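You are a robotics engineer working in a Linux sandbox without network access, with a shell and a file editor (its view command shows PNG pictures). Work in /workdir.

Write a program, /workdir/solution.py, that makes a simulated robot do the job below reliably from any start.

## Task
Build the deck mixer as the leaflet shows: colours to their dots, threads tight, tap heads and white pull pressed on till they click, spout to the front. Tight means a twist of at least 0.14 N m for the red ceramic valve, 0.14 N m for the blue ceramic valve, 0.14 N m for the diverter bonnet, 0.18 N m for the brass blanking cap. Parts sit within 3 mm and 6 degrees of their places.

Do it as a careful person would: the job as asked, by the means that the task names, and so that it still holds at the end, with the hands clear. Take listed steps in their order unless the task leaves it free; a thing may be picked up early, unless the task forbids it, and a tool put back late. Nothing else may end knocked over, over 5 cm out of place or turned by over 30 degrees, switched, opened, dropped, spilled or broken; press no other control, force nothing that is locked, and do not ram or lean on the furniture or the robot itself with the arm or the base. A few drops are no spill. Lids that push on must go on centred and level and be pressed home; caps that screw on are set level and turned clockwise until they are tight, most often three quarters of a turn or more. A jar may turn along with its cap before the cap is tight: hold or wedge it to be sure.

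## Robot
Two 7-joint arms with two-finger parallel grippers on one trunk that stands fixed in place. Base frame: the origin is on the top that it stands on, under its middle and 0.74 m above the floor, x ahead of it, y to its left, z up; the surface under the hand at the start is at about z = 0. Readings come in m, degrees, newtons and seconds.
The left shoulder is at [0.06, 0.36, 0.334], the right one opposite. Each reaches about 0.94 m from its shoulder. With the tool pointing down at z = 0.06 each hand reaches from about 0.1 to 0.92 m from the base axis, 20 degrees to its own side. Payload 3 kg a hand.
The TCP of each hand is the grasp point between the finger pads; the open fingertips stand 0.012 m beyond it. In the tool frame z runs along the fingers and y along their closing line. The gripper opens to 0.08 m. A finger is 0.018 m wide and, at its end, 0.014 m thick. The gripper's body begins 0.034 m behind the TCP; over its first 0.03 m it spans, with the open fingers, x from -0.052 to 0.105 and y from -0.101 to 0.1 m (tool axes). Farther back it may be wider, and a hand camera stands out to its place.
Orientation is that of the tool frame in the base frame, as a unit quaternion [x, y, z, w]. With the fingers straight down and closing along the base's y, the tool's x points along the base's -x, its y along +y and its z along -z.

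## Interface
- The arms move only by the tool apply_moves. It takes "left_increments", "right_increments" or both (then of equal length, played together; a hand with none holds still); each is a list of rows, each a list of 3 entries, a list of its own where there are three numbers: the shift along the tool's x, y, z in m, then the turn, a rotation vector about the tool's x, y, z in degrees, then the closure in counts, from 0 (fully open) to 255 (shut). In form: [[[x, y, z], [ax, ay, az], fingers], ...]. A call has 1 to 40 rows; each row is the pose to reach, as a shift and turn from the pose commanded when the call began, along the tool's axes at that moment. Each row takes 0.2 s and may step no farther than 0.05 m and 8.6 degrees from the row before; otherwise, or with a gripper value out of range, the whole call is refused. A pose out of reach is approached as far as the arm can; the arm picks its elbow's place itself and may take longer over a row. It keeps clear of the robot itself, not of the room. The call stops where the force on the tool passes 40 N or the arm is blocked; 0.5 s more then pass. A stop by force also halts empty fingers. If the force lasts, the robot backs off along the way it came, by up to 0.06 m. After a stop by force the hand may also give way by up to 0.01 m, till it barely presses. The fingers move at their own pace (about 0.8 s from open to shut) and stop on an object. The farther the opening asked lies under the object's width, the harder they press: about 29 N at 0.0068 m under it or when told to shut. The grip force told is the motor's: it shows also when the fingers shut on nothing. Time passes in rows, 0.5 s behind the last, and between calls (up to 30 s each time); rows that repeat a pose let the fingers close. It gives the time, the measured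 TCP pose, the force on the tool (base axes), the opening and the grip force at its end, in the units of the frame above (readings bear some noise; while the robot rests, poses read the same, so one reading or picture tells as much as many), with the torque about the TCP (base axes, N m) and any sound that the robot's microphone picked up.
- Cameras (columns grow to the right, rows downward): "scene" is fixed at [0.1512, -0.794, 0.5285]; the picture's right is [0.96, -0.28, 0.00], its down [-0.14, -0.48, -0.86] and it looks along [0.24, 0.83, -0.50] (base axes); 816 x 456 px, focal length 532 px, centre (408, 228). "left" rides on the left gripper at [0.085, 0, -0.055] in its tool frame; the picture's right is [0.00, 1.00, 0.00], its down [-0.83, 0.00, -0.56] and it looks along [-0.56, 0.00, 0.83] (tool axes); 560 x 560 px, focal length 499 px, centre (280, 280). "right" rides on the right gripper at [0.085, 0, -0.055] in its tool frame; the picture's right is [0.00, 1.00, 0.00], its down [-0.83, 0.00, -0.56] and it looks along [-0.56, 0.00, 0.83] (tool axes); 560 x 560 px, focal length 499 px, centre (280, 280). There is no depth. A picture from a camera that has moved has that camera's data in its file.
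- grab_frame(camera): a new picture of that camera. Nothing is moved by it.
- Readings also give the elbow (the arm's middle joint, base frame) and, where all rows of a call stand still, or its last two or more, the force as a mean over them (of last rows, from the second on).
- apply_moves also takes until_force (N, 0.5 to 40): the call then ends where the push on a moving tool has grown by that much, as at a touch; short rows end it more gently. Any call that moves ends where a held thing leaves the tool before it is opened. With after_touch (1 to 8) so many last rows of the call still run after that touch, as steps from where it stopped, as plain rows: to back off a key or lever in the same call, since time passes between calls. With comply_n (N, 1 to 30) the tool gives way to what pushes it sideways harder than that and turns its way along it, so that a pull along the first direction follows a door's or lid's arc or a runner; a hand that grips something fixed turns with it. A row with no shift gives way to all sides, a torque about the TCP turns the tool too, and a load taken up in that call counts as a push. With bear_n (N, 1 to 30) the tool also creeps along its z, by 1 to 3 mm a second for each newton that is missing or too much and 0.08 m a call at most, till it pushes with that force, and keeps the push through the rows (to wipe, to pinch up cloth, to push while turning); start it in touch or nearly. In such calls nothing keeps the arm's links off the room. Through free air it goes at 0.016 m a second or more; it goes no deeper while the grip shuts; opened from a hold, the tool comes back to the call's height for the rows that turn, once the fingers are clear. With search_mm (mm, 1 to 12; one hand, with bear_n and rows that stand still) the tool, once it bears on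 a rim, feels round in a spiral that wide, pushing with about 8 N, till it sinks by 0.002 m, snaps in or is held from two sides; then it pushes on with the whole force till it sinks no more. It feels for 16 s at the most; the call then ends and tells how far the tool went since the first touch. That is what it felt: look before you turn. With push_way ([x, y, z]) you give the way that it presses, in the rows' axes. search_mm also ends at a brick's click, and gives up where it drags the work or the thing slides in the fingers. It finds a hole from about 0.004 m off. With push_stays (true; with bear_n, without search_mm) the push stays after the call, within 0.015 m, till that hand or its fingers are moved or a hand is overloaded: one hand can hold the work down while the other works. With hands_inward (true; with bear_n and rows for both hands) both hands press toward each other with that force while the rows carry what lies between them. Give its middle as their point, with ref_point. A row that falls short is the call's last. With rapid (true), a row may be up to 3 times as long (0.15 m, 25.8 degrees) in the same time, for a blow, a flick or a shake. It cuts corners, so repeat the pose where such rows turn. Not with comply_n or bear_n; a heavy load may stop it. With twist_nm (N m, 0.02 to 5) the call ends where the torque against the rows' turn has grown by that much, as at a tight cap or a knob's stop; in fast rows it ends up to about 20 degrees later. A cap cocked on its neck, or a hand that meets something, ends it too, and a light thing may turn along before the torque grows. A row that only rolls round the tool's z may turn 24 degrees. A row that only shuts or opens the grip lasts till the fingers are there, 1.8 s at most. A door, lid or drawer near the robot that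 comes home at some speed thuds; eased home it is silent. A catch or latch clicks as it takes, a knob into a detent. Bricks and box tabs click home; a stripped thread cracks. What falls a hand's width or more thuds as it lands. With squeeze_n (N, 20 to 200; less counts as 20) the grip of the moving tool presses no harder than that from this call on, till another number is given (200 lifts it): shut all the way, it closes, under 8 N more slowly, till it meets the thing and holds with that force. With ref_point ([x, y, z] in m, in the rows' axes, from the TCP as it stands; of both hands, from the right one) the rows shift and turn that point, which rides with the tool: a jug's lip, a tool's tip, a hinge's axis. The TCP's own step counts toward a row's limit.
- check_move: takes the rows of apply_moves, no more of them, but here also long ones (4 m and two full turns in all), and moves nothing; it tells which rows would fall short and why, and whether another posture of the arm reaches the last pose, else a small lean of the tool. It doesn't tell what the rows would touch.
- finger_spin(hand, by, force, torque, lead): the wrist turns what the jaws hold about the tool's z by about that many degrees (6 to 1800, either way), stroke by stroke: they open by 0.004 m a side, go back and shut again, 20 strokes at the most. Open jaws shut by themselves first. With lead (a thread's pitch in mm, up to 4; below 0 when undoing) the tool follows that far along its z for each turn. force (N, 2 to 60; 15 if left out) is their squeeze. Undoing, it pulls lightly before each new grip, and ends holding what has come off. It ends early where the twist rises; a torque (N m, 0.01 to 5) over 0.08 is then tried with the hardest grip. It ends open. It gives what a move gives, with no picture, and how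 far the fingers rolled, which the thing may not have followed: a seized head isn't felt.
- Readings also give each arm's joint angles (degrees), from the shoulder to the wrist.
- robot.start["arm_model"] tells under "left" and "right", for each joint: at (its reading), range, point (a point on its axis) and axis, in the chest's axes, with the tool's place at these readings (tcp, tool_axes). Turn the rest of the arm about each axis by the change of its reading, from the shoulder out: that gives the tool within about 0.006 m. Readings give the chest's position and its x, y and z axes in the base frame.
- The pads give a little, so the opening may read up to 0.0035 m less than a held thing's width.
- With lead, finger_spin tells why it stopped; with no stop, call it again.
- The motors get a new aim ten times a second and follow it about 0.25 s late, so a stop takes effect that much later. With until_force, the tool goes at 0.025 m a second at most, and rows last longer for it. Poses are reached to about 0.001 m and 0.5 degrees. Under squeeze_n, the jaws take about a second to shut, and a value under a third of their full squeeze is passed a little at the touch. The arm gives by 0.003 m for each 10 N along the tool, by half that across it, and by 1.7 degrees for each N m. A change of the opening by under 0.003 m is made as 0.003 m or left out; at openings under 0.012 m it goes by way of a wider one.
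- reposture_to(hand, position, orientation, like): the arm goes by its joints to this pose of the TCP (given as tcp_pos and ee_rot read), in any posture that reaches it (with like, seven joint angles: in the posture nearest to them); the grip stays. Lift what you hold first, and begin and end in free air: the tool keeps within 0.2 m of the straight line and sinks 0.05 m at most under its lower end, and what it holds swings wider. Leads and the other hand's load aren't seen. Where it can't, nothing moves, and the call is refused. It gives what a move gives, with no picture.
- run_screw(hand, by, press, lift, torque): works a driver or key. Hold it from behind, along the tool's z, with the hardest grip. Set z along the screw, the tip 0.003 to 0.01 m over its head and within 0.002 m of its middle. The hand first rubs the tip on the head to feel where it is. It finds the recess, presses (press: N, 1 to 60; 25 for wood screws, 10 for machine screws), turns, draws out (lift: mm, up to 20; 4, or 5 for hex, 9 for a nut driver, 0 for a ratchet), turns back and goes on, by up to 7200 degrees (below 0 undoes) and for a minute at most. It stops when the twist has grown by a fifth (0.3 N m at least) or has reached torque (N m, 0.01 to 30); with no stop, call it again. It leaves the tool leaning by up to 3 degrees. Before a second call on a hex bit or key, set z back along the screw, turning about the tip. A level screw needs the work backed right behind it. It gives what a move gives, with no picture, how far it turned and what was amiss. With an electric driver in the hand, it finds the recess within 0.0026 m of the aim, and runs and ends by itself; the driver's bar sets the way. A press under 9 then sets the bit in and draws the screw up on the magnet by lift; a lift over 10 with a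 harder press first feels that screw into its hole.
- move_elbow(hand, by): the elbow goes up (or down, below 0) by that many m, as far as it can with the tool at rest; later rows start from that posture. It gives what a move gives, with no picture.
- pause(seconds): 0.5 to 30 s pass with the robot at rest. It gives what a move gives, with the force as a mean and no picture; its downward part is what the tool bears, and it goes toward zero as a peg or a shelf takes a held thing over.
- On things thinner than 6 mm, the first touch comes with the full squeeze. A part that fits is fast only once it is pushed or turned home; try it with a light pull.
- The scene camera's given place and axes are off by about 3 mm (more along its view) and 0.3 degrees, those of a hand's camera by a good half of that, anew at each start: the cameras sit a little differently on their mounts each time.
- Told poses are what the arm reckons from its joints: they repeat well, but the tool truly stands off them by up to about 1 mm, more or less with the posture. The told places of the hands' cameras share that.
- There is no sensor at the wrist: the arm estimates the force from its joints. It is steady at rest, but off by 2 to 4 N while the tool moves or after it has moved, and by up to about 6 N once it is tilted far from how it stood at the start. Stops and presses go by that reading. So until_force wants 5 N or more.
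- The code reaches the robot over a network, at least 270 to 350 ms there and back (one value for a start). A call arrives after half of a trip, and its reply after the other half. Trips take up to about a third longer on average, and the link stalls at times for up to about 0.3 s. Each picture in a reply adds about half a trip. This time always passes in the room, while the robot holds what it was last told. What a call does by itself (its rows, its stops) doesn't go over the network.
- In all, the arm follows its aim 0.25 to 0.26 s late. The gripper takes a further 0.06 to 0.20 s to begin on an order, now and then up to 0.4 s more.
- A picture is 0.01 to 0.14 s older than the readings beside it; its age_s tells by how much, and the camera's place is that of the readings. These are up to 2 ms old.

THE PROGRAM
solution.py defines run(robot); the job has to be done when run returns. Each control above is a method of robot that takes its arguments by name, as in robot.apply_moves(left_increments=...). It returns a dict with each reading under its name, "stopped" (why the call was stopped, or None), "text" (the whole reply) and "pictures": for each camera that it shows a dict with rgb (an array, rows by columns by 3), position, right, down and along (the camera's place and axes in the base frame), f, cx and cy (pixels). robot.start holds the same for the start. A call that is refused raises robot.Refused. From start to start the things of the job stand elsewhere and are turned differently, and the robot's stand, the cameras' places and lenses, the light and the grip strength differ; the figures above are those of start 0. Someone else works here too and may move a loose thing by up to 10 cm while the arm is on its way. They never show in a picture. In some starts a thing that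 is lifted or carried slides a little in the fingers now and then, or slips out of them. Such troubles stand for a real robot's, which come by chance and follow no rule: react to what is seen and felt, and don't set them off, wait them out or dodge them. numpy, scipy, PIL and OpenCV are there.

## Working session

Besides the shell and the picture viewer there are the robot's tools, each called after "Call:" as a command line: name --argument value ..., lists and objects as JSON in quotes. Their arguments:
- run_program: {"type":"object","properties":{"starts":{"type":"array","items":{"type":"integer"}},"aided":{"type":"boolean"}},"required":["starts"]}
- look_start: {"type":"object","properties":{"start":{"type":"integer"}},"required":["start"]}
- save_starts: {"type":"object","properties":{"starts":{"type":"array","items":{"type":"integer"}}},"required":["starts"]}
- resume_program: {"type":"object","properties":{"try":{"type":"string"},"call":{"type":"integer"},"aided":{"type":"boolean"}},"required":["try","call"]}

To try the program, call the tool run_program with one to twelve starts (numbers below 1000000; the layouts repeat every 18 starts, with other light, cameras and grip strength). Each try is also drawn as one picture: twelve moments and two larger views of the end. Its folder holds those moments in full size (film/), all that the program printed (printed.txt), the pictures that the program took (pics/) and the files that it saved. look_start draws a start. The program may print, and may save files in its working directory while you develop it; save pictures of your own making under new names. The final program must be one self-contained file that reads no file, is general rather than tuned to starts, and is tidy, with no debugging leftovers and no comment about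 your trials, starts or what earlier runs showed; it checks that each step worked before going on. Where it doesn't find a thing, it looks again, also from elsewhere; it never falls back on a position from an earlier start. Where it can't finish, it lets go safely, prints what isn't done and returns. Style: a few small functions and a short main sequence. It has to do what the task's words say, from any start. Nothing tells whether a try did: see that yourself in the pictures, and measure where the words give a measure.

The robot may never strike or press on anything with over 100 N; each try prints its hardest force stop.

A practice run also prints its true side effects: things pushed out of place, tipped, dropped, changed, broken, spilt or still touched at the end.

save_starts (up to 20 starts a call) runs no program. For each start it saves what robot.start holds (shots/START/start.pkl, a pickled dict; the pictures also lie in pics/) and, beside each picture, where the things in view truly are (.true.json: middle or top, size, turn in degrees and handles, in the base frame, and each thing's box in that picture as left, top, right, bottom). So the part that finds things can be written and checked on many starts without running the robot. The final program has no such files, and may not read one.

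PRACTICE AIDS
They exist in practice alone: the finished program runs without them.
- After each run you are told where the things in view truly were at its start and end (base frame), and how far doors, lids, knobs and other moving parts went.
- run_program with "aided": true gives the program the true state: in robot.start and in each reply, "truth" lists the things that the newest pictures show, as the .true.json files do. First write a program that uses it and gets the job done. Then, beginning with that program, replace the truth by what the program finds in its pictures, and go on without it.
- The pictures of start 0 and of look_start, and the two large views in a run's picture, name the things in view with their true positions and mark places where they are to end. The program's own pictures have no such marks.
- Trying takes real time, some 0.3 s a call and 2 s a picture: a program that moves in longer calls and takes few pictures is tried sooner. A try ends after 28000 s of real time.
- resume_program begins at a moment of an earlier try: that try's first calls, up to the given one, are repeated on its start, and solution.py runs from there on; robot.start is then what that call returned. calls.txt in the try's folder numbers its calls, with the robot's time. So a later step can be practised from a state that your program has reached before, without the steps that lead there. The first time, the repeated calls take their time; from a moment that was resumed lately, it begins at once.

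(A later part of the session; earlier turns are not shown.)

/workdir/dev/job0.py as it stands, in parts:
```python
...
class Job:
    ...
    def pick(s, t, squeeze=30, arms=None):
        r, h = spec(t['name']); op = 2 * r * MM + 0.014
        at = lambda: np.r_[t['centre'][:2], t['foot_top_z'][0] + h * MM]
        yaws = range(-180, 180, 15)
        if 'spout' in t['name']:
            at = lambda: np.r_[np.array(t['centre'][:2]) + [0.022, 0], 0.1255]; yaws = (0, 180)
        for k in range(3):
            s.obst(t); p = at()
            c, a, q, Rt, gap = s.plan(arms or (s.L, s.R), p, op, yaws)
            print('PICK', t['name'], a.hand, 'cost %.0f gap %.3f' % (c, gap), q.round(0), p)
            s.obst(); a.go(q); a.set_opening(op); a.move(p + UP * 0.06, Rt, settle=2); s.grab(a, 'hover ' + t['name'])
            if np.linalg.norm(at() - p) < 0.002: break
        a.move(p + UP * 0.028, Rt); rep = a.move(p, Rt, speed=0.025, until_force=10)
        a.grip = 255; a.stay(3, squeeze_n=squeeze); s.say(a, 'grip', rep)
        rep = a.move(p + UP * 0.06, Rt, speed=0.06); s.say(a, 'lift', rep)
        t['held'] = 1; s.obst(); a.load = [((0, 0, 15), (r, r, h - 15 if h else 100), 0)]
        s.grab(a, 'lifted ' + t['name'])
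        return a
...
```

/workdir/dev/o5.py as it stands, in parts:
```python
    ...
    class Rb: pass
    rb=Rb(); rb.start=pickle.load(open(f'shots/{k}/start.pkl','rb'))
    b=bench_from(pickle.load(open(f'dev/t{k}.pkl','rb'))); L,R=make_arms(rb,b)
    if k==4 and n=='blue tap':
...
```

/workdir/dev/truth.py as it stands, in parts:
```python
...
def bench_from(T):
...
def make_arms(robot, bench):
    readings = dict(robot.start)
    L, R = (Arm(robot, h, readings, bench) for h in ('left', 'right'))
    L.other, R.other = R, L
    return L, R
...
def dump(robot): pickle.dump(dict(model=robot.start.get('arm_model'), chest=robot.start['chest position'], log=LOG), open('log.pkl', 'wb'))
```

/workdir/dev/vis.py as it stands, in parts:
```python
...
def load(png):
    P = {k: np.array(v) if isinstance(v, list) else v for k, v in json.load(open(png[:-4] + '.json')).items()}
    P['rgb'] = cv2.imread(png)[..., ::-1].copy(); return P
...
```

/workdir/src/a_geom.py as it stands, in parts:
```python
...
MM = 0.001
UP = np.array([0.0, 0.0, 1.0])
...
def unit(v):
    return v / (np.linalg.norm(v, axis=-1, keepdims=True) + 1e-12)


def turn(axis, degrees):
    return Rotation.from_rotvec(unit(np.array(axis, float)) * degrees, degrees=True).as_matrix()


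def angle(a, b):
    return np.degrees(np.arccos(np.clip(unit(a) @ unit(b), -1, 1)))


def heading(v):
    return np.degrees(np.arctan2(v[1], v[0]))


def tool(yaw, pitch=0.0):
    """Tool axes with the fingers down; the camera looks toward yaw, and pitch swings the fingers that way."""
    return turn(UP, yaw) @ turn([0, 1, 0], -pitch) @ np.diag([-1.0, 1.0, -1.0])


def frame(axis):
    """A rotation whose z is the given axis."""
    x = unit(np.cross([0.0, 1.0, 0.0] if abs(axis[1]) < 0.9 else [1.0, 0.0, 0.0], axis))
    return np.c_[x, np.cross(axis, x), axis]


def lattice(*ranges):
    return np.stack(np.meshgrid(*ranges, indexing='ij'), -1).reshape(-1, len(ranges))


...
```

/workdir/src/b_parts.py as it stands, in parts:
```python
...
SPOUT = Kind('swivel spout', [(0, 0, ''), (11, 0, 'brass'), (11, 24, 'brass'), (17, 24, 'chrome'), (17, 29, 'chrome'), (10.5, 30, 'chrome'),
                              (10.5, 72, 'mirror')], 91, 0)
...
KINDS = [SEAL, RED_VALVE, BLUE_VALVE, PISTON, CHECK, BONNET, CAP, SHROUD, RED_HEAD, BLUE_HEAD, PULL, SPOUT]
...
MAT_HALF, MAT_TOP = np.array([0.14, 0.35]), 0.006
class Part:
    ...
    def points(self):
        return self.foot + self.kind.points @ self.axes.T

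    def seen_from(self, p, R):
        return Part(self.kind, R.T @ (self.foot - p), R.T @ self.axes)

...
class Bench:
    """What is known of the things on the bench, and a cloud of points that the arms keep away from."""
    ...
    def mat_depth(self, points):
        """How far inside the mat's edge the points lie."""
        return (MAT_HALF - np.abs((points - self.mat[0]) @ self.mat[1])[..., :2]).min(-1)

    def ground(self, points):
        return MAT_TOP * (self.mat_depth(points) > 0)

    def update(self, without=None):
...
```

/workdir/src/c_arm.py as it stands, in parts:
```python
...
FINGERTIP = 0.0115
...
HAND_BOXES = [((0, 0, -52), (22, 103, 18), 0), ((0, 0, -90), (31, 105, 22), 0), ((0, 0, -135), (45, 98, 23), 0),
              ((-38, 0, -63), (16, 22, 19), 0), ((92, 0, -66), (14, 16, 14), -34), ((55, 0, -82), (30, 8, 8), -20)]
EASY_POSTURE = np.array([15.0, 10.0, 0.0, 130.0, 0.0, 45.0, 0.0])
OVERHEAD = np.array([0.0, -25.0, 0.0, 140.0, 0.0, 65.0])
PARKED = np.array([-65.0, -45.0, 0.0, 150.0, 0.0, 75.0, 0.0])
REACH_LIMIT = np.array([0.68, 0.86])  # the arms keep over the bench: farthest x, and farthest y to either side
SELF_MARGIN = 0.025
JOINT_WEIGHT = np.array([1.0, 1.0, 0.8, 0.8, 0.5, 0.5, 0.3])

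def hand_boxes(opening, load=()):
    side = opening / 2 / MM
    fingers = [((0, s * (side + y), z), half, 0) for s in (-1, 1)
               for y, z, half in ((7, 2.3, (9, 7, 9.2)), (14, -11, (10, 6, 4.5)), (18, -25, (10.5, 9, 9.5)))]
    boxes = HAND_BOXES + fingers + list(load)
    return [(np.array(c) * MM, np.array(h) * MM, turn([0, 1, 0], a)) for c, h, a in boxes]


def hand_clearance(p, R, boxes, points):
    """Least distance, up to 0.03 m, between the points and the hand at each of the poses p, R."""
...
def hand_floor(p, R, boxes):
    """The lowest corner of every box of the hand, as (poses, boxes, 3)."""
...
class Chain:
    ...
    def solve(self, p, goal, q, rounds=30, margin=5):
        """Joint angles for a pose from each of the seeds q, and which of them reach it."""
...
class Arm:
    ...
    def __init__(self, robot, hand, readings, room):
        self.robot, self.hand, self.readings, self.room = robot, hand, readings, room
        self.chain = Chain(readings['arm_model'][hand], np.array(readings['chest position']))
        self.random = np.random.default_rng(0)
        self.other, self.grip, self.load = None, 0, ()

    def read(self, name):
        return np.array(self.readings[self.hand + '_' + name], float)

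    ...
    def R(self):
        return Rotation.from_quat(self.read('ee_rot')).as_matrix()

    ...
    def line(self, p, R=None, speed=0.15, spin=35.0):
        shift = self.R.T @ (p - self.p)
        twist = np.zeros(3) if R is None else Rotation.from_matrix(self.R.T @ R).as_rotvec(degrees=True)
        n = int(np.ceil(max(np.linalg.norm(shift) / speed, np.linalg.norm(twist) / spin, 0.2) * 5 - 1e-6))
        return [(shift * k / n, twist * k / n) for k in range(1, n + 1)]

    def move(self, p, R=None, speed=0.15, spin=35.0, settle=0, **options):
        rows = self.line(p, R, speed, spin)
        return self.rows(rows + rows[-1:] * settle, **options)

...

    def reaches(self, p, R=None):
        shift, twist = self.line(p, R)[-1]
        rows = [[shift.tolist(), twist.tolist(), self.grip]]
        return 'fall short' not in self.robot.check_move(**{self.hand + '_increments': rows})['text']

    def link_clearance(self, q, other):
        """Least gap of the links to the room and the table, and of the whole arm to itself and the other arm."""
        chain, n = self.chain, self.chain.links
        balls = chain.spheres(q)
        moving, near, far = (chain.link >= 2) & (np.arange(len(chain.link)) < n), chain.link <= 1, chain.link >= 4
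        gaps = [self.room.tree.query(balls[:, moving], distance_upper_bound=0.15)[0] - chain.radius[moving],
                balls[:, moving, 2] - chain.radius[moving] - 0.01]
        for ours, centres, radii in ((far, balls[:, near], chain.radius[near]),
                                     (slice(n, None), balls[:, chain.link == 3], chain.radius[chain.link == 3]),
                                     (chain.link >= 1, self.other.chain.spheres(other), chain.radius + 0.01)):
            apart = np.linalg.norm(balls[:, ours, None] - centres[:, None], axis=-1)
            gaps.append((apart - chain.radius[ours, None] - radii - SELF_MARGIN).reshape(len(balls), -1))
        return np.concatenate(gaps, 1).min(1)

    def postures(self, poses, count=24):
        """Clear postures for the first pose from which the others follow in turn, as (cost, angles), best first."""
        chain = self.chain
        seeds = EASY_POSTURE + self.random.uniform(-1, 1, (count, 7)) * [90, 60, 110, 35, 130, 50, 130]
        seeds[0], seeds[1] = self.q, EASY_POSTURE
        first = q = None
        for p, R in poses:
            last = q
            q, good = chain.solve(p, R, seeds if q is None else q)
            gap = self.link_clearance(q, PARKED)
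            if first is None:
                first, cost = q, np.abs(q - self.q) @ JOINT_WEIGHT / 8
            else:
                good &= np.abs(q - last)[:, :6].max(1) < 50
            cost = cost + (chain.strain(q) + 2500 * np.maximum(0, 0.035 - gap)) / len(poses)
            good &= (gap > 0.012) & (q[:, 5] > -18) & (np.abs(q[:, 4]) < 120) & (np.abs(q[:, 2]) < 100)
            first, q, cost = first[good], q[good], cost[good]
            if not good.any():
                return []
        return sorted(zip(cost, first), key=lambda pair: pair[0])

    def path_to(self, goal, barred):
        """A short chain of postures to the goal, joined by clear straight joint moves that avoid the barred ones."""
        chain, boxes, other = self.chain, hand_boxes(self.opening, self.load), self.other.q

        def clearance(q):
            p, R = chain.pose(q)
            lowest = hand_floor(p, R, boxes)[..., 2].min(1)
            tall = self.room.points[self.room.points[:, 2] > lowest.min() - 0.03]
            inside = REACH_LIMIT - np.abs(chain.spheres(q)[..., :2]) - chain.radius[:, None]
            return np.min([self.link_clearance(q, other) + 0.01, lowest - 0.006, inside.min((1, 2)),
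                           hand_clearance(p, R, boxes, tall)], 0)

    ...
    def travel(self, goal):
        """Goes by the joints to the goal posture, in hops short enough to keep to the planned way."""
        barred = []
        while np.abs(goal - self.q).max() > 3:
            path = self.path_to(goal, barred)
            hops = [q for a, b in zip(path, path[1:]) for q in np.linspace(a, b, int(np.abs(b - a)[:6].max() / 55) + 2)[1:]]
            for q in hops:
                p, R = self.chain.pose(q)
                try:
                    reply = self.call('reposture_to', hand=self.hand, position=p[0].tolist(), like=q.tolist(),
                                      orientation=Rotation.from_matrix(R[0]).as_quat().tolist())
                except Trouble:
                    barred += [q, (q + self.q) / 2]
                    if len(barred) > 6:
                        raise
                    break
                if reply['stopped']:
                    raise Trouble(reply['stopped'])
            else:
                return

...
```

Call:
run_program --starts '[14]' --aided true

```text
start 14: the program ran to its end; ended at 30 s after 36 calls; force stops 0; side effects: none; picture: runs/018_start14/film.png
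truly, at the start (base frame, m): chrome mixer body middle [0.316, 0.105, 0.034], turned -90.0 degrees; black seat seal middle [0.26, 0.27, 0.011], turned 96.0 degrees; chrome shroud middle [0.19, 0.274, 0.022], turned 64.0 degrees; black seat seal middle [0.247, -0.293, 0.005], turned 159.0 degrees; chrome shroud middle [0.509, -0.232, 0.019], turned 88.0 degrees; diverter piston middle [0.466, 0.118, 0.028], turned 155.0 degrees; green check valve middle [0.441, -0.026, 0.018], turned -52.0 degrees; swivel spout middle [0.391, -0.2, 0.068], turned -90.0 degrees; red ceramic valve middle [0.255, -0.145, 0.029], turned -90.0 degrees; red tap head middle [0.33, 0.39, 0.019], turned -90.0 degrees; blue ceramic valve middle [0.257, 0.42, 0.019], turned 165.0 degrees; blue tap head middle [0.255, -0.215, 0.019], turned -90.0 degrees; diverter bonnet middle [0.434, 0.513, 0.008], turned -150.0 degrees; white diverter pull middle [0.415, 0.41, 0.015], turned -90.0 degrees; brass blanking cap middle [0.412, 0.028, 0.017], turned 151.0 degrees; mixer leaflet middle [0.614, 0.087, 0.133], turned -92.0 degrees
truly, at the end (base frame, m): chrome mixer body middle [0.316, 0.105, 0.034], turned -90.0 degrees; black seat seal middle [0.26, 0.27, 0.011], turned 96.0 degrees; chrome shroud middle [0.19, 0.274, 0.022], turned 64.0 degrees; black seat seal middle [0.247, -0.293, 0.005], turned 159.0 degrees; chrome shroud middle [0.509, -0.232, 0.019], turned 88.0 degrees; diverter piston middle [0.466, 0.118, 0.028], turned 155.0 degrees; green check valve middle [0.441, -0.026, 0.018], turned -52.0 degrees; swivel spout middle [0.391, -0.2, 0.068], turned -90.0 degrees; red ceramic valve middle [0.255, -0.145, 0.029], turned -90.0 degrees; red tap head middle [0.33, 0.39, 0.019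], turned -90.0 degrees; blue ceramic valve middle [0.257, 0.42, 0.019], turned 165.0 degrees; blue tap head middle [0.255, -0.215, 0.019], turned -90.0 degrees; diverter bonnet middle [0.434, 0.513, 0.008], turned -150.0 degrees; white diverter pull middle [0.415, 0.41, 0.015], turned -90.0 degrees; brass blanking cap middle [0.412, 0.028, 0.017], turned 151.0 degrees
.0] degrees about the base axes) 0.4
R (0.255, -0.415, 0.028) 0 0 right hand would fall short: row 1 (row 1: the arm would meet the robot's body; short by 0.004 m and 0.0 degrees; no clear posture reaches the last pose from here; it does with the tool turned by [-11.0, 11.0, 0.0] degrees about the base axes) 0.4
R (0.255, -0.415, 0.028) 180 0 right hand would fall short: row 1 (row 1: joint 4, 7 at its end (1 is at the shoulder); short by 0.054 m and 31.0 degrees; another posture of the arm reaches the last pose) 0.5
R (0.255, -0.415, 0.028) -150 15 every row is in reach 0.5
R (0.255, -0.415, 0.028) 30 -30 every row is in reach 0.2
R (0.205, -0.365, 0.028) 0 0 right hand would fall short: row 1 (row 1: joint 4 at its end (1 is at the shoulder); short by 0.113 m and 0.0 degrees; no clear posture reaches the last pose from here) 0.4
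R (0.205, -0.365, 0.028) 180 0 right hand would fall short: row 1 (row 1: joint 4 at its end (1 is at the shoulder); short by 0.113 m and 58.0 degrees; no clear posture reaches the last pose from here; it does with the tool turned by [0.0, 15.0, 0.0] degrees about the base axes) 0.5
R (0.205, -0.365, 0.028) -150 15 right hand would fall short: row 1 (row 1: the arm would meet the robot's body; short by 0.079 m and 34.0 degrees; another posture of the arm reaches the last pose) 0.4
R (0.205, -0.365, 0.028) 30 -30 right hand would fall short: row 1 (row 1: the arm would meet the robot's body; short by 0.015 m and 2.0 degrees; no clear posture reaches the last pose from here; it does with the tool turned by [-7.0, 13.0, 0.0] degrees about the base axes) 0.3
R (0.205, -0.295, 0.04) 0 0 right hand would fall short: row 1 (row 1: joint 4 at its end (1 is at the shoulder); short by 0.112 m and 0.0 degrees; no clear posture reaches the last pose from here) 0.3
R (0.205, -0.295, 0.04) 180 0 right hand would fall short: row 1 (row 1: joint 4 at its end (1 is at the shoulder); short by 0.112 m and 57.0 degrees; another posture of the arm reaches the last pose) 0.4
R (0.205, -0.295, 0.04) -150 15 right hand would fall short: row 1 (row 1: joint 4 at its end (1 is at the shoulder); short by 0.058 m and 25.0 degrees; another posture of the arm reaches the last pose) 0.3
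R (0.205, -0.295, 0.04) 30 -30 right hand would fall short: row 1 (row 1: the arm would meet the robot's body; short by 0.008 m and 1.0 degrees; no clear posture reaches the last pose from here; it does with the tool turned by [-13.0, 5.0, 5.0] degrees about the base axes) 0.3
```

```bash
cd /workdir; cat runs/018_start14/printed.txt | head -12
```

```text
L (0.255, -0.415, 0.028) 0 0 left hand would fall short: row 1 (row 1: the arm would meet the robot's body; short by 0.074 m and 12.0 degrees; no clear posture reaches the last pose from here) 0.4
L (0.255, -0.415, 0.028) 180 0 every row is in reach 0.6
L (0.255, -0.415, 0.028) -150 15 every row is in reach 0.2
L (0.255, -0.415, 0.028) 30 -30 every row is in reach 0.2
L (0.205, -0.365, 0.028) 0 0 left hand would fall short: row 1 (row 1: the arm would meet the robot's body; short by 0.095 m and 18.0 degrees; no clear posture reaches the last pose from here) 0.3
L (0.205, -0.365, 0.028) 180 0 left hand would fall short: row 1 (row 1: the arm would meet the robot's body; short by 0.028 m and 10.0 degrees; no clear posture reaches the last pose from here; it does with the tool turned by [-21.0, 21.0, 0.0] degrees about the base axes) 0.4
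L (0.205, -0.365, 0.028) -150 15 every row is in reach 0.2
L (0.205, -0.365, 0.028) 30 -30 left hand would fall short: row 1 (row 1: the arm would meet the robot's body; short by 0.054 m and 16.0 degrees; no clear posture reaches the last pose from here; it does with the tool turned by [-7.0, 13.0, 0.0] degrees about the base axes) 0.4
L (0.205, -0.295, 0.04) 0 0 left hand would fall short: row 1 (row 1: the arm would meet the robot's body; short by 0.036 m and 8.0 degrees; no clear posture reaches the last pose from here; it does with the tool turned by [-21.0, 21.0, 0.0] degrees about the base axes) 0.3
L (0.205, -0.295, 0.04) 180 0 every row is in reach 0.2
L (0.205, -0.295, 0.04) -150 15 every row is in reach 0.2
L (0.205, -0.295, 0.04) 30 -30 left hand would fall short: row 1 (row 1: the arm would meet the robot's body; short by 0.01 m and 3.0 degrees; no clear posture reaches the last pose from here; it does with the tool turned by [-13.0, 5.0, 5.0] degrees about the base axes) 0.4
```

```bash
cd /workdir && cat > dev/e12.py <<'E'
def run(robot):
    np.set_printoptions(precision=3, suppress=True, linewidth=200)
    b = bench_from(robot.start['truth']); L, R = make_arms(robot, b); rng = np.random.default_rng(1); out = []
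    for a in (L, R):
        a.move(a.p * [1, 1, 0] + UP * 0.36); a.move(np.r_[min(a.p[0], 0.46), a.p[1:]])
    park = np.array([0, -30, 0, 60, 0, 60, 0.])
    for a in (L, R):
        a.other.travel(park); s = 1 if a is L else -1
        for own in (0, 1):
            for k in range(160):
                if k % 80 == 0: a.travel(np.array([10 if own else 60, -10 if own else 10, 0, 140 if own else 120, 0, 50, (0, -150)[k // 80] + 0.]))
                y0 = heading(-a.R[:, 0])
                th = np.radians(rng.uniform(-60, 65) if own else rng.uniform(-20, 65)); d = rng.uniform(0.13, 0.25)
                side = s if own else -s
                p = np.array([0.06 + d * np.cos(th), side * (0.36 - d * np.sin(th)), rng.choice([0.02, 0.035, 0.08])])
                yaw, pitch = y0 + rng.uniform(-90, 90), rng.choice([0, 0, 15, -15, 30, -30, -45])
                if own and k < 80: pitch = rng.choice([-20, -30, -45]); yaw = -side * np.degrees(th) + rng.uniform(-50, 50)
                shift, twist = a.line(p, tool(yaw, pitch))[-1]
                txt = robot.check_move(**{a.hand + '_increments': [[shift.tolist(), twist.tolist(), 0]]})['text']
                out.append((a.hand, own, a.q, a.other.q, p, yaw, pitch, txt))
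    pickle.dump((robot.start['arm_model'], out), open('oracle.pkl', 'wb'))
E
cat src/a_geom.py src/b_parts.py src/c_arm.py src/f_plan.py dev/truth.py dev/e12.py > solution.py
```

```text
(no output)
```

Call:
run_program --starts '[14]' --aided true

```text
start 14: the program ran to its end; ended at 248 s after 658 calls; force stops 0; side effects: none; picture: runs/019_start14/film.png
truly, at the start (base frame, m): chrome mixer body middle [0.316, 0.105, 0.034], turned -90.0 degrees; black seat seal middle [0.26, 0.27, 0.011], turned 96.0 degrees; chrome shroud middle [0.19, 0.274, 0.022], turned 64.0 degrees; black seat seal middle [0.247, -0.293, 0.005], turned 159.0 degrees; chrome shroud middle [0.509, -0.232, 0.019], turned 88.0 degrees; diverter piston middle [0.466, 0.118, 0.028], turned 155.0 degrees; green check valve middle [0.441, -0.026, 0.018], turned -52.0 degrees; swivel spout middle [0.391, -0.2, 0.068], turned -90.0 degrees; red ceramic valve middle [0.255, -0.145, 0.029], turned -90.0 degrees; red tap head middle [0.33, 0.39, 0.019], turned -90.0 degrees; blue ceramic valve middle [0.257, 0.42, 0.019], turned 165.0 degrees; blue tap head middle [0.255, -0.215, 0.019], turned -90.0 degrees; diverter bonnet middle [0.434, 0.513, 0.008], turned -150.0 degrees; white diverter pull middle [0.415, 0.41, 0.015], turned -90.0 degrees; brass blanking cap middle [0.412, 0.028, 0.017], turned 151.0 degrees; mixer leaflet middle [0.614, 0.087, 0.133], turned -92.0 degrees
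truly, at the end (base frame, m): chrome mixer body middle [0.316, 0.105, 0.034], turned -90.0 degrees; black seat seal middle [0.26, 0.27, 0.011], turned 96.0 degrees; chrome shroud middle [0.19, 0.274, 0.022], turned 64.0 degrees; black seat seal middle [0.247, -0.293, 0.005], turned 159.0 degrees; chrome shroud middle [0.509, -0.232, 0.019], turned 88.0 degrees; diverter piston middle [0.466, 0.118, 0.028], turned 155.0 degrees; green check valve middle [0.441, -0.026, 0.018], turned -52.0 degrees; swivel spout middle [0.391, -0.2, 0.068], turned -90.0 degrees; red ceramic valve middle [0.255, -0.145, 0.029], turned -90.0 degrees; red tap head middle [0.33, 0.39, 0.019], turned -90.0 degrees; blue ceramic valve middle [0.257, 0.42, 0.019], turned 165.0 degrees; blue tap head middle [0.255, -0.215, 0.019], turned -90.0 degrees; diverter bonnet middle [0.434, 0.513, 0.008], turned -150.0 degrees; white diverter pull middle [0.415, 0.41, 0.015], turned -90.0 degrees; brass blanking cap middle [0.412, 0.028, 0.017], turned 151.0 degrees; mixer leaflet middle [0.614, 0.087, 0.133], turned -92.0 degrees
```

```bash
cd /workdir; cat > dev/o6.py <<'E'
for f in ('src/a_geom.py','src/b_parts.py','src/c_arm.py','src/f_plan.py','dev/truth.py'): exec(open(f).read())
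np.set_printoptions(precision=3, suppress=True, linewidth=200)
SELF_MARGIN=0
model,out=pickle.load(open('runs/019_start14/oracle.pkl','rb'))
class Rb: pass
rb=Rb(); rb.start=pickle.load(open(f'shots/14/start.pkl','rb'))
b=Bench(); b.leaflet=(np.array([2.,0,0]),np.eye(3)); b.update(); b.points=b.points[b.points[:,0]>1]; b.tree=cKDTree(b.points)
L,R=make_arms(rb,b); rng=np.random.default_rng(0); D=[]
for hand,own,q0,qo,p,yaw,pitch,txt in out:
    a=L if hand=='left' else R
    seeds=np.r_[[q0],EASY_POSTURE+rng.uniform(-1,1,(120,7))*[100,70,130,35,170,50,150]]
    q,ok=a.chain.solve(p,tool(yaw,pitch),seeds,margin=1,rounds=40); q=q[ok]
    cls='line' if 'every row' in txt else 'other' if 'another posture' in txt else 'none'
    D.append((hand,own,cls,q,qo,p,yaw,pitch,q0,txt))
pickle.dump(D,open('/tmp/oracle_q.pkl','wb'))
for own in (0,1):
  for cls in ('line','other','none'):
    g=[]
    for hand,o,c,q,qo,*_ in D:
        if o==own and c==cls:
            a=L if hand=='left' else R
            g.append(a.link_clearance(q,qo).max() if len(q) else -0.2)
    print(own,cls,len(g),np.percentile(g,[0,2,10,25,50,75,90,98,100]))
E
python3 dev/o6.py
```

```text
0 line 149 [-0.011 -0.006  0.002  0.014  0.03   0.049  0.07   0.087  0.099]Traceback (most recent call last):
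  File "/workdir/dev/o6.py", line 23, in <module>
    print(own,cls,len(g),np.percentile(g,[0,2,10,25,50,75,90,98,100]))
                         ~~~~~~~~~~~~~^^^^^^^^^^^^^^^^^^^^^^^^^^^^^^^
    return _quantile_unchecked(
        a, q, axis, out, overwrite_input, method, keepdims, weights)
    return _ureduce(a,
                    func=_quantile_ureduce_func,
    ...<5 lines>...
                    overwrite_input=overwrite_input,
                    method=method)
    r = func(a, **kwargs)
    result = _quantile(arr,
                       quantiles=q,
    ...<2 lines>...
                       out=out,
                       weights=wgt)
    slices_having_nans = np.isnan(arr[-1, ...])
                                  ~~~^^^^^^^^^
IndexError: index -1 is out of bounds for axis 0 with size 0
```

```bash
cd /workdir && cat > dev/o7.py <<'E'
for f in ('src/a_geom.py','src/b_parts.py','src/c_arm.py','src/f_plan.py','dev/truth.py'): exec(open(f).read())
np.set_printoptions(precision=3, suppress=True, linewidth=200)
SELF_MARGIN=0
class Rb: pass
rb=Rb(); rb.start=pickle.load(open(f'shots/14/start.pkl','rb'))
b=Bench(); b.leaflet=(np.array([2.,0,0]),np.eye(3)); b.update(); b.points=b.points[b.points[:,0]>1]; b.tree=cKDTree(b.points)
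L,R=make_arms(rb,b); D=pickle.load(open('/tmp/oracle_q.pkl','rb'))
for own in (0,1):
  for cls in ('line','other','none'):
    g=[];gn=[]
    for hand,o,c,q,qo,*_ in D:
        if o==own and c==cls:
            a=L if hand=='left' else R
            g.append(a.link_clearance(q,qo).max() if len(q) else -0.2)
            q=q[(abs(q[:,2])<100)&(abs(q[:,4])<120)&(abs(q[:,0])<120)]
            gn.append(a.link_clearance(q,qo).max() if len(q) else -0.2)
    if g: print(own,cls,len(g),np.percentile(g,[0,2,10,25,50,75,90,98,100]),np.percentile(gn,[0,2,10,25,50,75,90,98,100]))
E
python3 dev/o7.py
```

```text
0 line 149 [-0.011 -0.006  0.002  0.014  0.03   0.049  0.07   0.087  0.099] [-0.011 -0.006  0.002  0.014  0.03   0.049  0.07   0.087  0.099]
0 none 171 [-0.2   -0.2   -0.2   -0.065 -0.037 -0.019 -0.009  0.009  0.01 ] [-0.2   -0.2   -0.2   -0.065 -0.037 -0.019 -0.009  0.009  0.01 ]
1 line 163 [0.009 0.017 0.026 0.037 0.06  0.084 0.094 0.108 0.119] [-0.2    0.014  0.025  0.037  0.06   0.083  0.094  0.108  0.119]
1 other 57 [-0.002  0.004  0.01   0.022  0.031  0.054  0.07   0.087  0.09 ] [-0.2   -0.2   -0.2   -0.2    0.024  0.036  0.06   0.078  0.09 ]
1 none 100 [-0.2   -0.2   -0.2   -0.042 -0.021 -0.005  0.006  0.012  0.015] [-0.2   -0.2   -0.2   -0.2   -0.2   -0.03  -0.002  0.008  0.013]
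```

```bash
cd /workdir && python3 - <<'E'
s=open('src/c_arm.py').read()
s=s.replace("PARKED = np.array([-65.0, -45.0, 0.0, 150.0, 0.0, 75.0, 0.0])","PARKED = np.array([0.0, -30.0, 0.0, 65.0, 0.0, 60.0, 0.0])")
s=s.replace("SELF_MARGIN = 0.025\n","ROOMY = 0.03  # with less clearance than this the links are moved along straight, checked lines only\n")
s=s.replace("radii - SELF_MARGIN)","radii - 0.01)").replace("chain.radius + 0.01)):","chain.radius)):")
s=s.replace("self.other, self.grip, self.load = None, 0, ()","self.other, self.grip, self.load, self.way_out = None, 0, (), []")
old=s[s.index("    def reaches("):s.index("    def link_clearance")]
new='''    def reaches(self, poses):
        rows = [[shift.tolist(), twist.tolist(), self.grip] for shift, twist in (self.line(*pose)[-1] for pose in poses)]
        return 'fall short' not in self.robot.check_move(**{self.hand + '_increments': rows})['text']

'''
s=s.replace(old,new)
old=s[s.index("    def postures("):s.index("    def path_to")]
new='''    def postures(self, poses, count=24):
        """Clear postures that run through the poses in turn, as (cost, angles at the last pose), best first."""
        chain = self.chain
        q = EASY_POSTURE + self.random.uniform(-1, 1, (count, 7)) * [90, 60, 110, 35, 150, 50, 130]
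        q[0], q[1] = self.q, EASY_POSTURE
        cost, least = np.zeros(count), np.full(count, 1.0)
        for i, (p, R) in enumerate(poses):
            last, (q, good) = q, chain.solve(p, R, q)
            least = np.minimum(least, self.link_clearance(q, PARKED))
            good &= (least > 0) & ((i == 0) | (np.abs(q - last)[:, :6].max(1) < 40))
            q, cost, least = q[good], (cost + chain.strain(q) / len(poses))[good], least[good]
            if not good.any():
                return []
        cost += np.abs(q - self.q) @ JOINT_WEIGHT / 16 + np.interp(least, [0, 0.012, ROOMY, 0.05], [400, 150, 25, 0])
        return sorted(zip(cost, q), key=lambda pair: pair[0])

'''
s=s.replace(old,new)
s=s.replace("self.link_clearance(q, other) + 0.01,","self.link_clearance(q, other) - 0.005,")
s=s.replace('''        barred = []
        while''','''        barred = []
        while self.way_out:
            self.move(*self.way_out.pop(0), speed=0.1)
        while''')
open('src/c_arm.py','w').write(s)
E
cat > src/f_plan.py <<'E'


# ------------------------------------------------------------------ choosing grasps

HOVER = 0.06  # the hand looks from this far back along its fingers before it closes in
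REGRASP = 200  # what it costs to have to put a part down and take it anew
# A pose for an arm to work in: it closes in from `back` with this opening and load, and then may roll by `sweep`.
Option = namedtuple('Option', 'cost arm p R opening back load sweep', defaults=(HOVER, (), 0))
# The arm travels to `posture`; from there it goes straight through the poses of `way`, the last being the hover.
Plan = namedtuple('Plan', 'cost option posture way')


def near(bench, p):
    return bench.points[np.linalg.norm(bench.points - p, axis=1) < 0.35]


def way_in(bench, option, posture):
    """A roomy posture from which a straight line leads to the hover pose, and that line; or None."""
    arm, R = option.arm, option.R
    hover = option.p - R[:, 2] * option.back
    shoulder = min((a.chain.point[0] for a in (arm, arm.other)), key=lambda s: np.linalg.norm(s - hover))
    away, boxes = heading(hover - shoulder), hand_boxes(option.opening, option.load)
    for swerve, rise in ((0, 0.6), (-40, 0.6), (40, 0.6), (0, 1.5), (-75, 0.6), (75, 0.6)):
        q, direction = posture[None], turn(UP, away + swerve) @ unit(np.array([1, 0, rise]))
        for p in hover + np.arange(0, 0.25, 0.015)[:, None] * direction:
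            q, good = arm.chain.solve(p, R, q)
            gap = arm.link_clearance(q, PARKED)[0]
            if not good[0] or gap < 0 or hand_clearance(p, R, boxes, near(bench, p))[0] < 0.004:
                break
            if gap >= ROOMY:
                return q[0], [(p, R), (hover, R)]


def cheapest(bench, options):
    """A plan for the best option that keeps clear of everything, or None."""
    best, gaps = Plan(np.inf, None, None, None), {}
    for option in sorted(options, key=lambda option: option.cost):
        cost, arm, p, R, opening, back, load, sweep = option
        if cost + 10 > best.cost:
            break
        poses = [(p, R @ turn(UP, roll)) for roll in np.arange(sweep, 0, -10)]
        poses += [(p - R[:, 2] * back * k, R) for k in (0, 0.1, 0.25, 0.5, 1)]
        key = (p.tobytes(), R.tobytes(), back, sweep)
        if key not in gaps:
            gaps[key] = hand_clearance(*zip(*poses), hand_boxes(opening, load), near(bench, p)).min()
        cost += np.interp(gaps[key], [0.002, 0.006, 0.012], [150, 30, 0])
        if gaps[key] > 0.002 and cost + 10 < best.cost:
            for strain, posture in arm.postures(poses[:-4:5] + poses[-1:])[:2]:
                entry = way_in(bench, option, posture) if cost + strain < best.cost else None
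                if entry:
                    best = Plan(cost + strain, option, *entry)
    return best if best.option else None


def headroom(bench, p, R, opening):
    """How far the fingers, and the rest of the hand, are above the ground."""
    corners = hand_floor(p, R, hand_boxes(opening))[0]
    height = corners[:, 2] - MAT_TOP * (bench.mat_depth(corners) > -0.012)
    return height[len(HAND_BOXES):].min(), height[:len(HAND_BOXES)].min()


def load_of(part, p, R):
    """The box round a held part, in the tool's frame."""
    points = part.seen_from(p, R).points / MM
    return [((points.max(0) + points.min(0)) / 2, np.ptp(points, axis=0) / 2 * 0.9, 0)]


def stands_flat(bench, part):
    return part.tilt < 5 and abs(bench.mat_depth(part.foot)) > part.kind.corners[1, 0] + 0.001


def standing_grasps(bench, part):
    """Grasps as (cost, p, R, opening); those without cost hold the part ready to be fitted."""
    kind, opening = part.kind, 2 * part.kind.radius + 0.014
    for yaw, pitch in lattice(range(-180, 180, 15), (0, -12, 12, -22, 22, -32, 32, -42)):
        if pitch == 0 and stands_flat(bench, part):
            yield 0, part.foot + UP * kind.grip, tool(yaw), opening
        else:
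            p = part.foot + part.axis * (kind.grip - FINGERTIP) + UP * FINGERTIP
            yield REGRASP + abs(pitch), p, tool(yaw, pitch), opening


def lying_grasps(part):
    """Grasps across a lying part, leaning as far toward its top as may be; or lengthwise, just to move it."""
    kind = part.kind
    for quarter, skew, pitch in lattice((0, 90, 180, 270), (0, -12, 12, -24, 24), range(-48, 37, 6)):
        R = tool(heading(part.axis) + quarter + skew, pitch)
        cost, slack = REGRASP + 5 * abs(skew), 0.014 + 0.02 * np.sin(np.radians(abs(skew)))
        if quarter % 180 == 0:
            cost += min(200, 6 * max(0, angle(R[:, 2], -part.axis) - 38))
            yield cost, part.foot + part.axis * kind.side_grip, R, 2 * kind.radius + slack
        elif pitch % 12 == 0:
            yield cost + 260 + abs(pitch), part.middle, R, kind.height + slack + 0.004


def grasp_options(bench, part, fitting_costs):
    """The arms' options for taking the part; an arm that cannot fit it will have to put it down for the other."""
    if part.kind is SPOUT:
        grasps = [(0, part.foot + part.axes @ [-0.005, 0, SPOUT.grip], part.axes @ tool(yaw), 0.04) for yaw in (180, 0)]
    else:
        grasps = lying_grasps(part) if part.tilt > 50 else standing_grasps(bench, part)
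    for cost, p, R, opening in grasps:
        fingers, rest = headroom(bench, p, R, opening)
        rise = max(0, 0.0015 - fingers)
        if rest + rise > 0.004:
            for arm, fitting in fitting_costs.items():
                for back, extra in ((HOVER, 0), (0.036, 40)):
                    yield Option((cost or fitting) + extra + 3000 * rise * (part.tilt < 50), arm, p + UP * rise, R, opening, back)
E
cat > dev/o4.py <<'E'
for f in ('src/a_geom.py','src/b_parts.py','src/c_arm.py','src/f_plan.py','dev/truth.py'): exec(open(f).read())
np.set_printoptions(precision=3, suppress=True, linewidth=200)
import sys
for k in range(int(sys.argv[1]),18,2):
    class Rb: pass
    rb=Rb(); rb.start=pickle.load(open(f'shots/{k}/start.pkl','rb'))
    b=bench_from(pickle.load(open(f'dev/t{k}.pkl','rb'))); L,R=make_arms(rb,b)
    for part in sorted(b.loose,key=lambda p:KINDS.index(p.kind)):
        t0=time.process_time(); b.loose.remove(part); b.update(); pl=cheapest(b,grasp_options(b,part,{L:1,R:1}))
        if pl is None: print(k,part.kind.name,part.foot,'NONE'); continue
        o=pl.option; q=o.arm.postures([(o.p,o.R)]+pl.way[-1:]); q=q[0][1][None]
        if pl.cost>290 or 100<pl.cost<200: print(k,part.kind.name[:8],part.foot[:2],'T%.0f'%part.tilt,'c%.0f'%pl.cost,o.arm.hand[0],pl.posture.round(0),'lean %.0f'%angle(o.R[:,2],-UP),o.back,'gap %.3f'%o.arm.link_clearance(q,PARKED)[0],'%.0fs'%(time.process_time()-t0))
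E
(python3 dev/o4.py 0 > /tmp/o1 2>&1 &  python3 dev/o4.py 1 > /tmp/o2 2>&1; wait); cat /tmp/o1 /tmp/o2
```

```text
0 blue cer [0.194 0.277] T90 c405 l [  7.  10.  -6. 161.  25.  57.   4.] lean 48 0.06 gap 0.051 1s
0 blue tap [ 0.248 -0.356] T0 c198 l [  38.   73.   60.   70.  -63.   70. -112.] lean 0 0.036 gap 0.022 1s
2 blue cer [0.199 0.161] T113 c421 l [ 29.  12.  13. 155.  18.  54.  10.] lean 42 0.06 gap 0.111 1s
4 red cera [ 0.317 -0.483] T90 c439 r [-36.  13. -13. 159.  64.  54.   9.] lean 48 0.06 gap 0.079 1s
4 blue cer [0.165 0.288] T90 c1075 l [ 23.  10.   5. 161.  -3.  57.   0.] lean 48 0.06 gap 0.052 13s
4 chrome s [ 0.389 -0.282] T0 c113 l [ 64.  47.  -2.  83.   1.  50. -73.] lean 0 0.06 gap 0.101 0s
4 blue tap head [ 0.205 -0.365  0.006] NONE
6 black se [0.123 0.235] T0 c631 r [ 51.  34.  25. 137. -18. -16. -18.] lean 32 0.06 gap 0.040 9s
6 chrome s [0.201 0.267] T0 c181 r [ 44.  37.  33. 107. -28.  44. -27.] lean 0 0.06 gap 0.014 2s
6 blue tap [ 0.205 -0.265] T0 c192 l [ 47.  37.  29. 108. -26.  42. -29.] lean 0 0.06 gap 0.018 1s
8 red cera [ 0.255 -0.345] T0 c138 l [ 30.  81.  77.  74. -77.  80. -78.] lean 0 0.06 gap 0.016 1s
8 blue tap [ 0.255 -0.415] T0 c145 r [-41.  10.  38. 162. 147. -12.  58.] lean 0 0.036 gap 0.050 1s
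10 black se [ 0.227 -0.489] T0 c125 r [ -21.   13.  -30.  161. -141.  -10.  -29.] lean 0 0.036 gap 0.055 2s
10 red cera [ 0.255 -0.345] T0 c158 l [ 31.  86.  79.  74. -83.  80. -76.] lean 0 0.036 gap 0.023 1s
10 blue tap [ 0.255 -0.415] T0 c162 r [   6.   10.  -32.  161. -152.  -11.  -38.] lean 0 0.036 gap 0.049 1s
12 red cera [ 0.205 -0.295] T0 c375 l [ 41.  43.  35.  99. -15.  46. -85.] lean 12 0.06 gap 0.017 8s
12 blue cer [0.214 0.284] T90 c723 r [ 32.  49.  41. 107.  13.  28.  84.] lean 36 0.06 gap 0.051 14s
12 blue tap head [ 0.205 -0.365  0.006] NONE
14 chrome s [0.19  0.274] T0 c361 r [ 58.  38.  11. 107.  54.  45.  53.] lean 42 0.06 gap 0.071 12s
16 red cera [ 0.255 -0.445] T0 c140 r [   9.    9.  -41.  159. -156.  -15.  -55.] lean 0 0.036 gap 0.052 1s
1 blue cer [0.115 0.163] T90 c443 r [ 42.  30.  35. 143.  -5.  -5. -42.] lean 24 0.06 gap 0.072 2s
1 blue tap [ 0.264 -0.402] T0 c143 r [  14.   11.  -38.  161. -147.  -12.  -41.] lean 0 0.036 gap 0.054 1s
3 blue cer [0.263 0.115] T90 c479 r [ 70.  19.  -4. 137.   4.  23.  52.] lean 0 0.06 gap 0.146 1s
5 red cera [ 0.273 -0.397] T90 c494 r [-19.  15.  -0. 152.  12.  60.   3.] lean 48 0.06 gap 0.097 3s
7 red cera [ 0.32  -0.424] T90 c554 r [-44.  12.   0. 159.  48.  54.   9.] lean 48 0.06 gap 0.071 3s
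7 blue cer [0.262 0.205] T90 c443 r [ 59.  30.  10. 127.  -5.   6. -10.] lean 18 0.06 gap 0.082 1s
7 blue tap [ 0.255 -0.365] T0 c171 r [  17.    9.  -27.  162. -157.  -11.   -3.] lean 0 0.036 gap 0.045 1s
9 red cera [ 0.312 -0.549] T111 c469 r [ -22.    3.  -16.  165.   21.   16. -144.] lean 6 0.06 gap 0.118 0s
11 red cera [ 0.32  -0.546] T90 c420 r [-51.  13.   3. 149.  31.  50.  16.] lean 36 0.06 gap 0.150 1s
11 blue cer [0.234 0.156] T90 c369 r [65. 43.  1. 92. 11. 73. 17.] lean 30 0.06 gap 0.081 0s
11 blue tap [ 0.255 -0.465] T0 c109 r [-68.   9.  46. 158. 159. -18.  29.] lean 0 0.06 gap 0.063 1s
13 red cera [ 0.303 -0.588] T90 c361 r [-55.   9. -16. 163.  86.  51.  11.] lean 48 0.06 gap 0.079 0s
15 blue cer [0.221 0.23 ] T90 c511 r [ 53.  38.  20. 107.  -0.  38. -95.] lean 12 0.06 gap 0.042 6s
15 blue tap [ 0.244 -0.424] T0 c181 r [   1.    9.  -31.  162. -154.  -11.  -25.] lean 0 0.036 gap 0.043 1s
17 red cera [ 0.251 -0.357] T0 c185 r [-34.   7.  44. 163. 159. -13.  15.] lean 0 0.036 gap 0.039 1s
17 blue cer [0.219 0.184] T90 c420 r [ 65.  27.   9. 123.   4.  30. -93.] lean 6 0.06 gap 0.054 2s
17 diverter [0.521 0.007] T68 c303 l [ 77.  29. -31. 141.  12.  -5.  29.] lean 24 0.06 gap 0.150 0s
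17 green ch [ 0.481 -0.303] T90 c413 r [  7.  12.   1. 153.   3.   9. -10.] lean 6 0.06 gap 0.137 1s
17 blue tap [ 0.252 -0.427] T0 c145 r [-46.  10.  39. 162. 145. -12.  57.] lean 0 0.036 gap 0.050 1s
```

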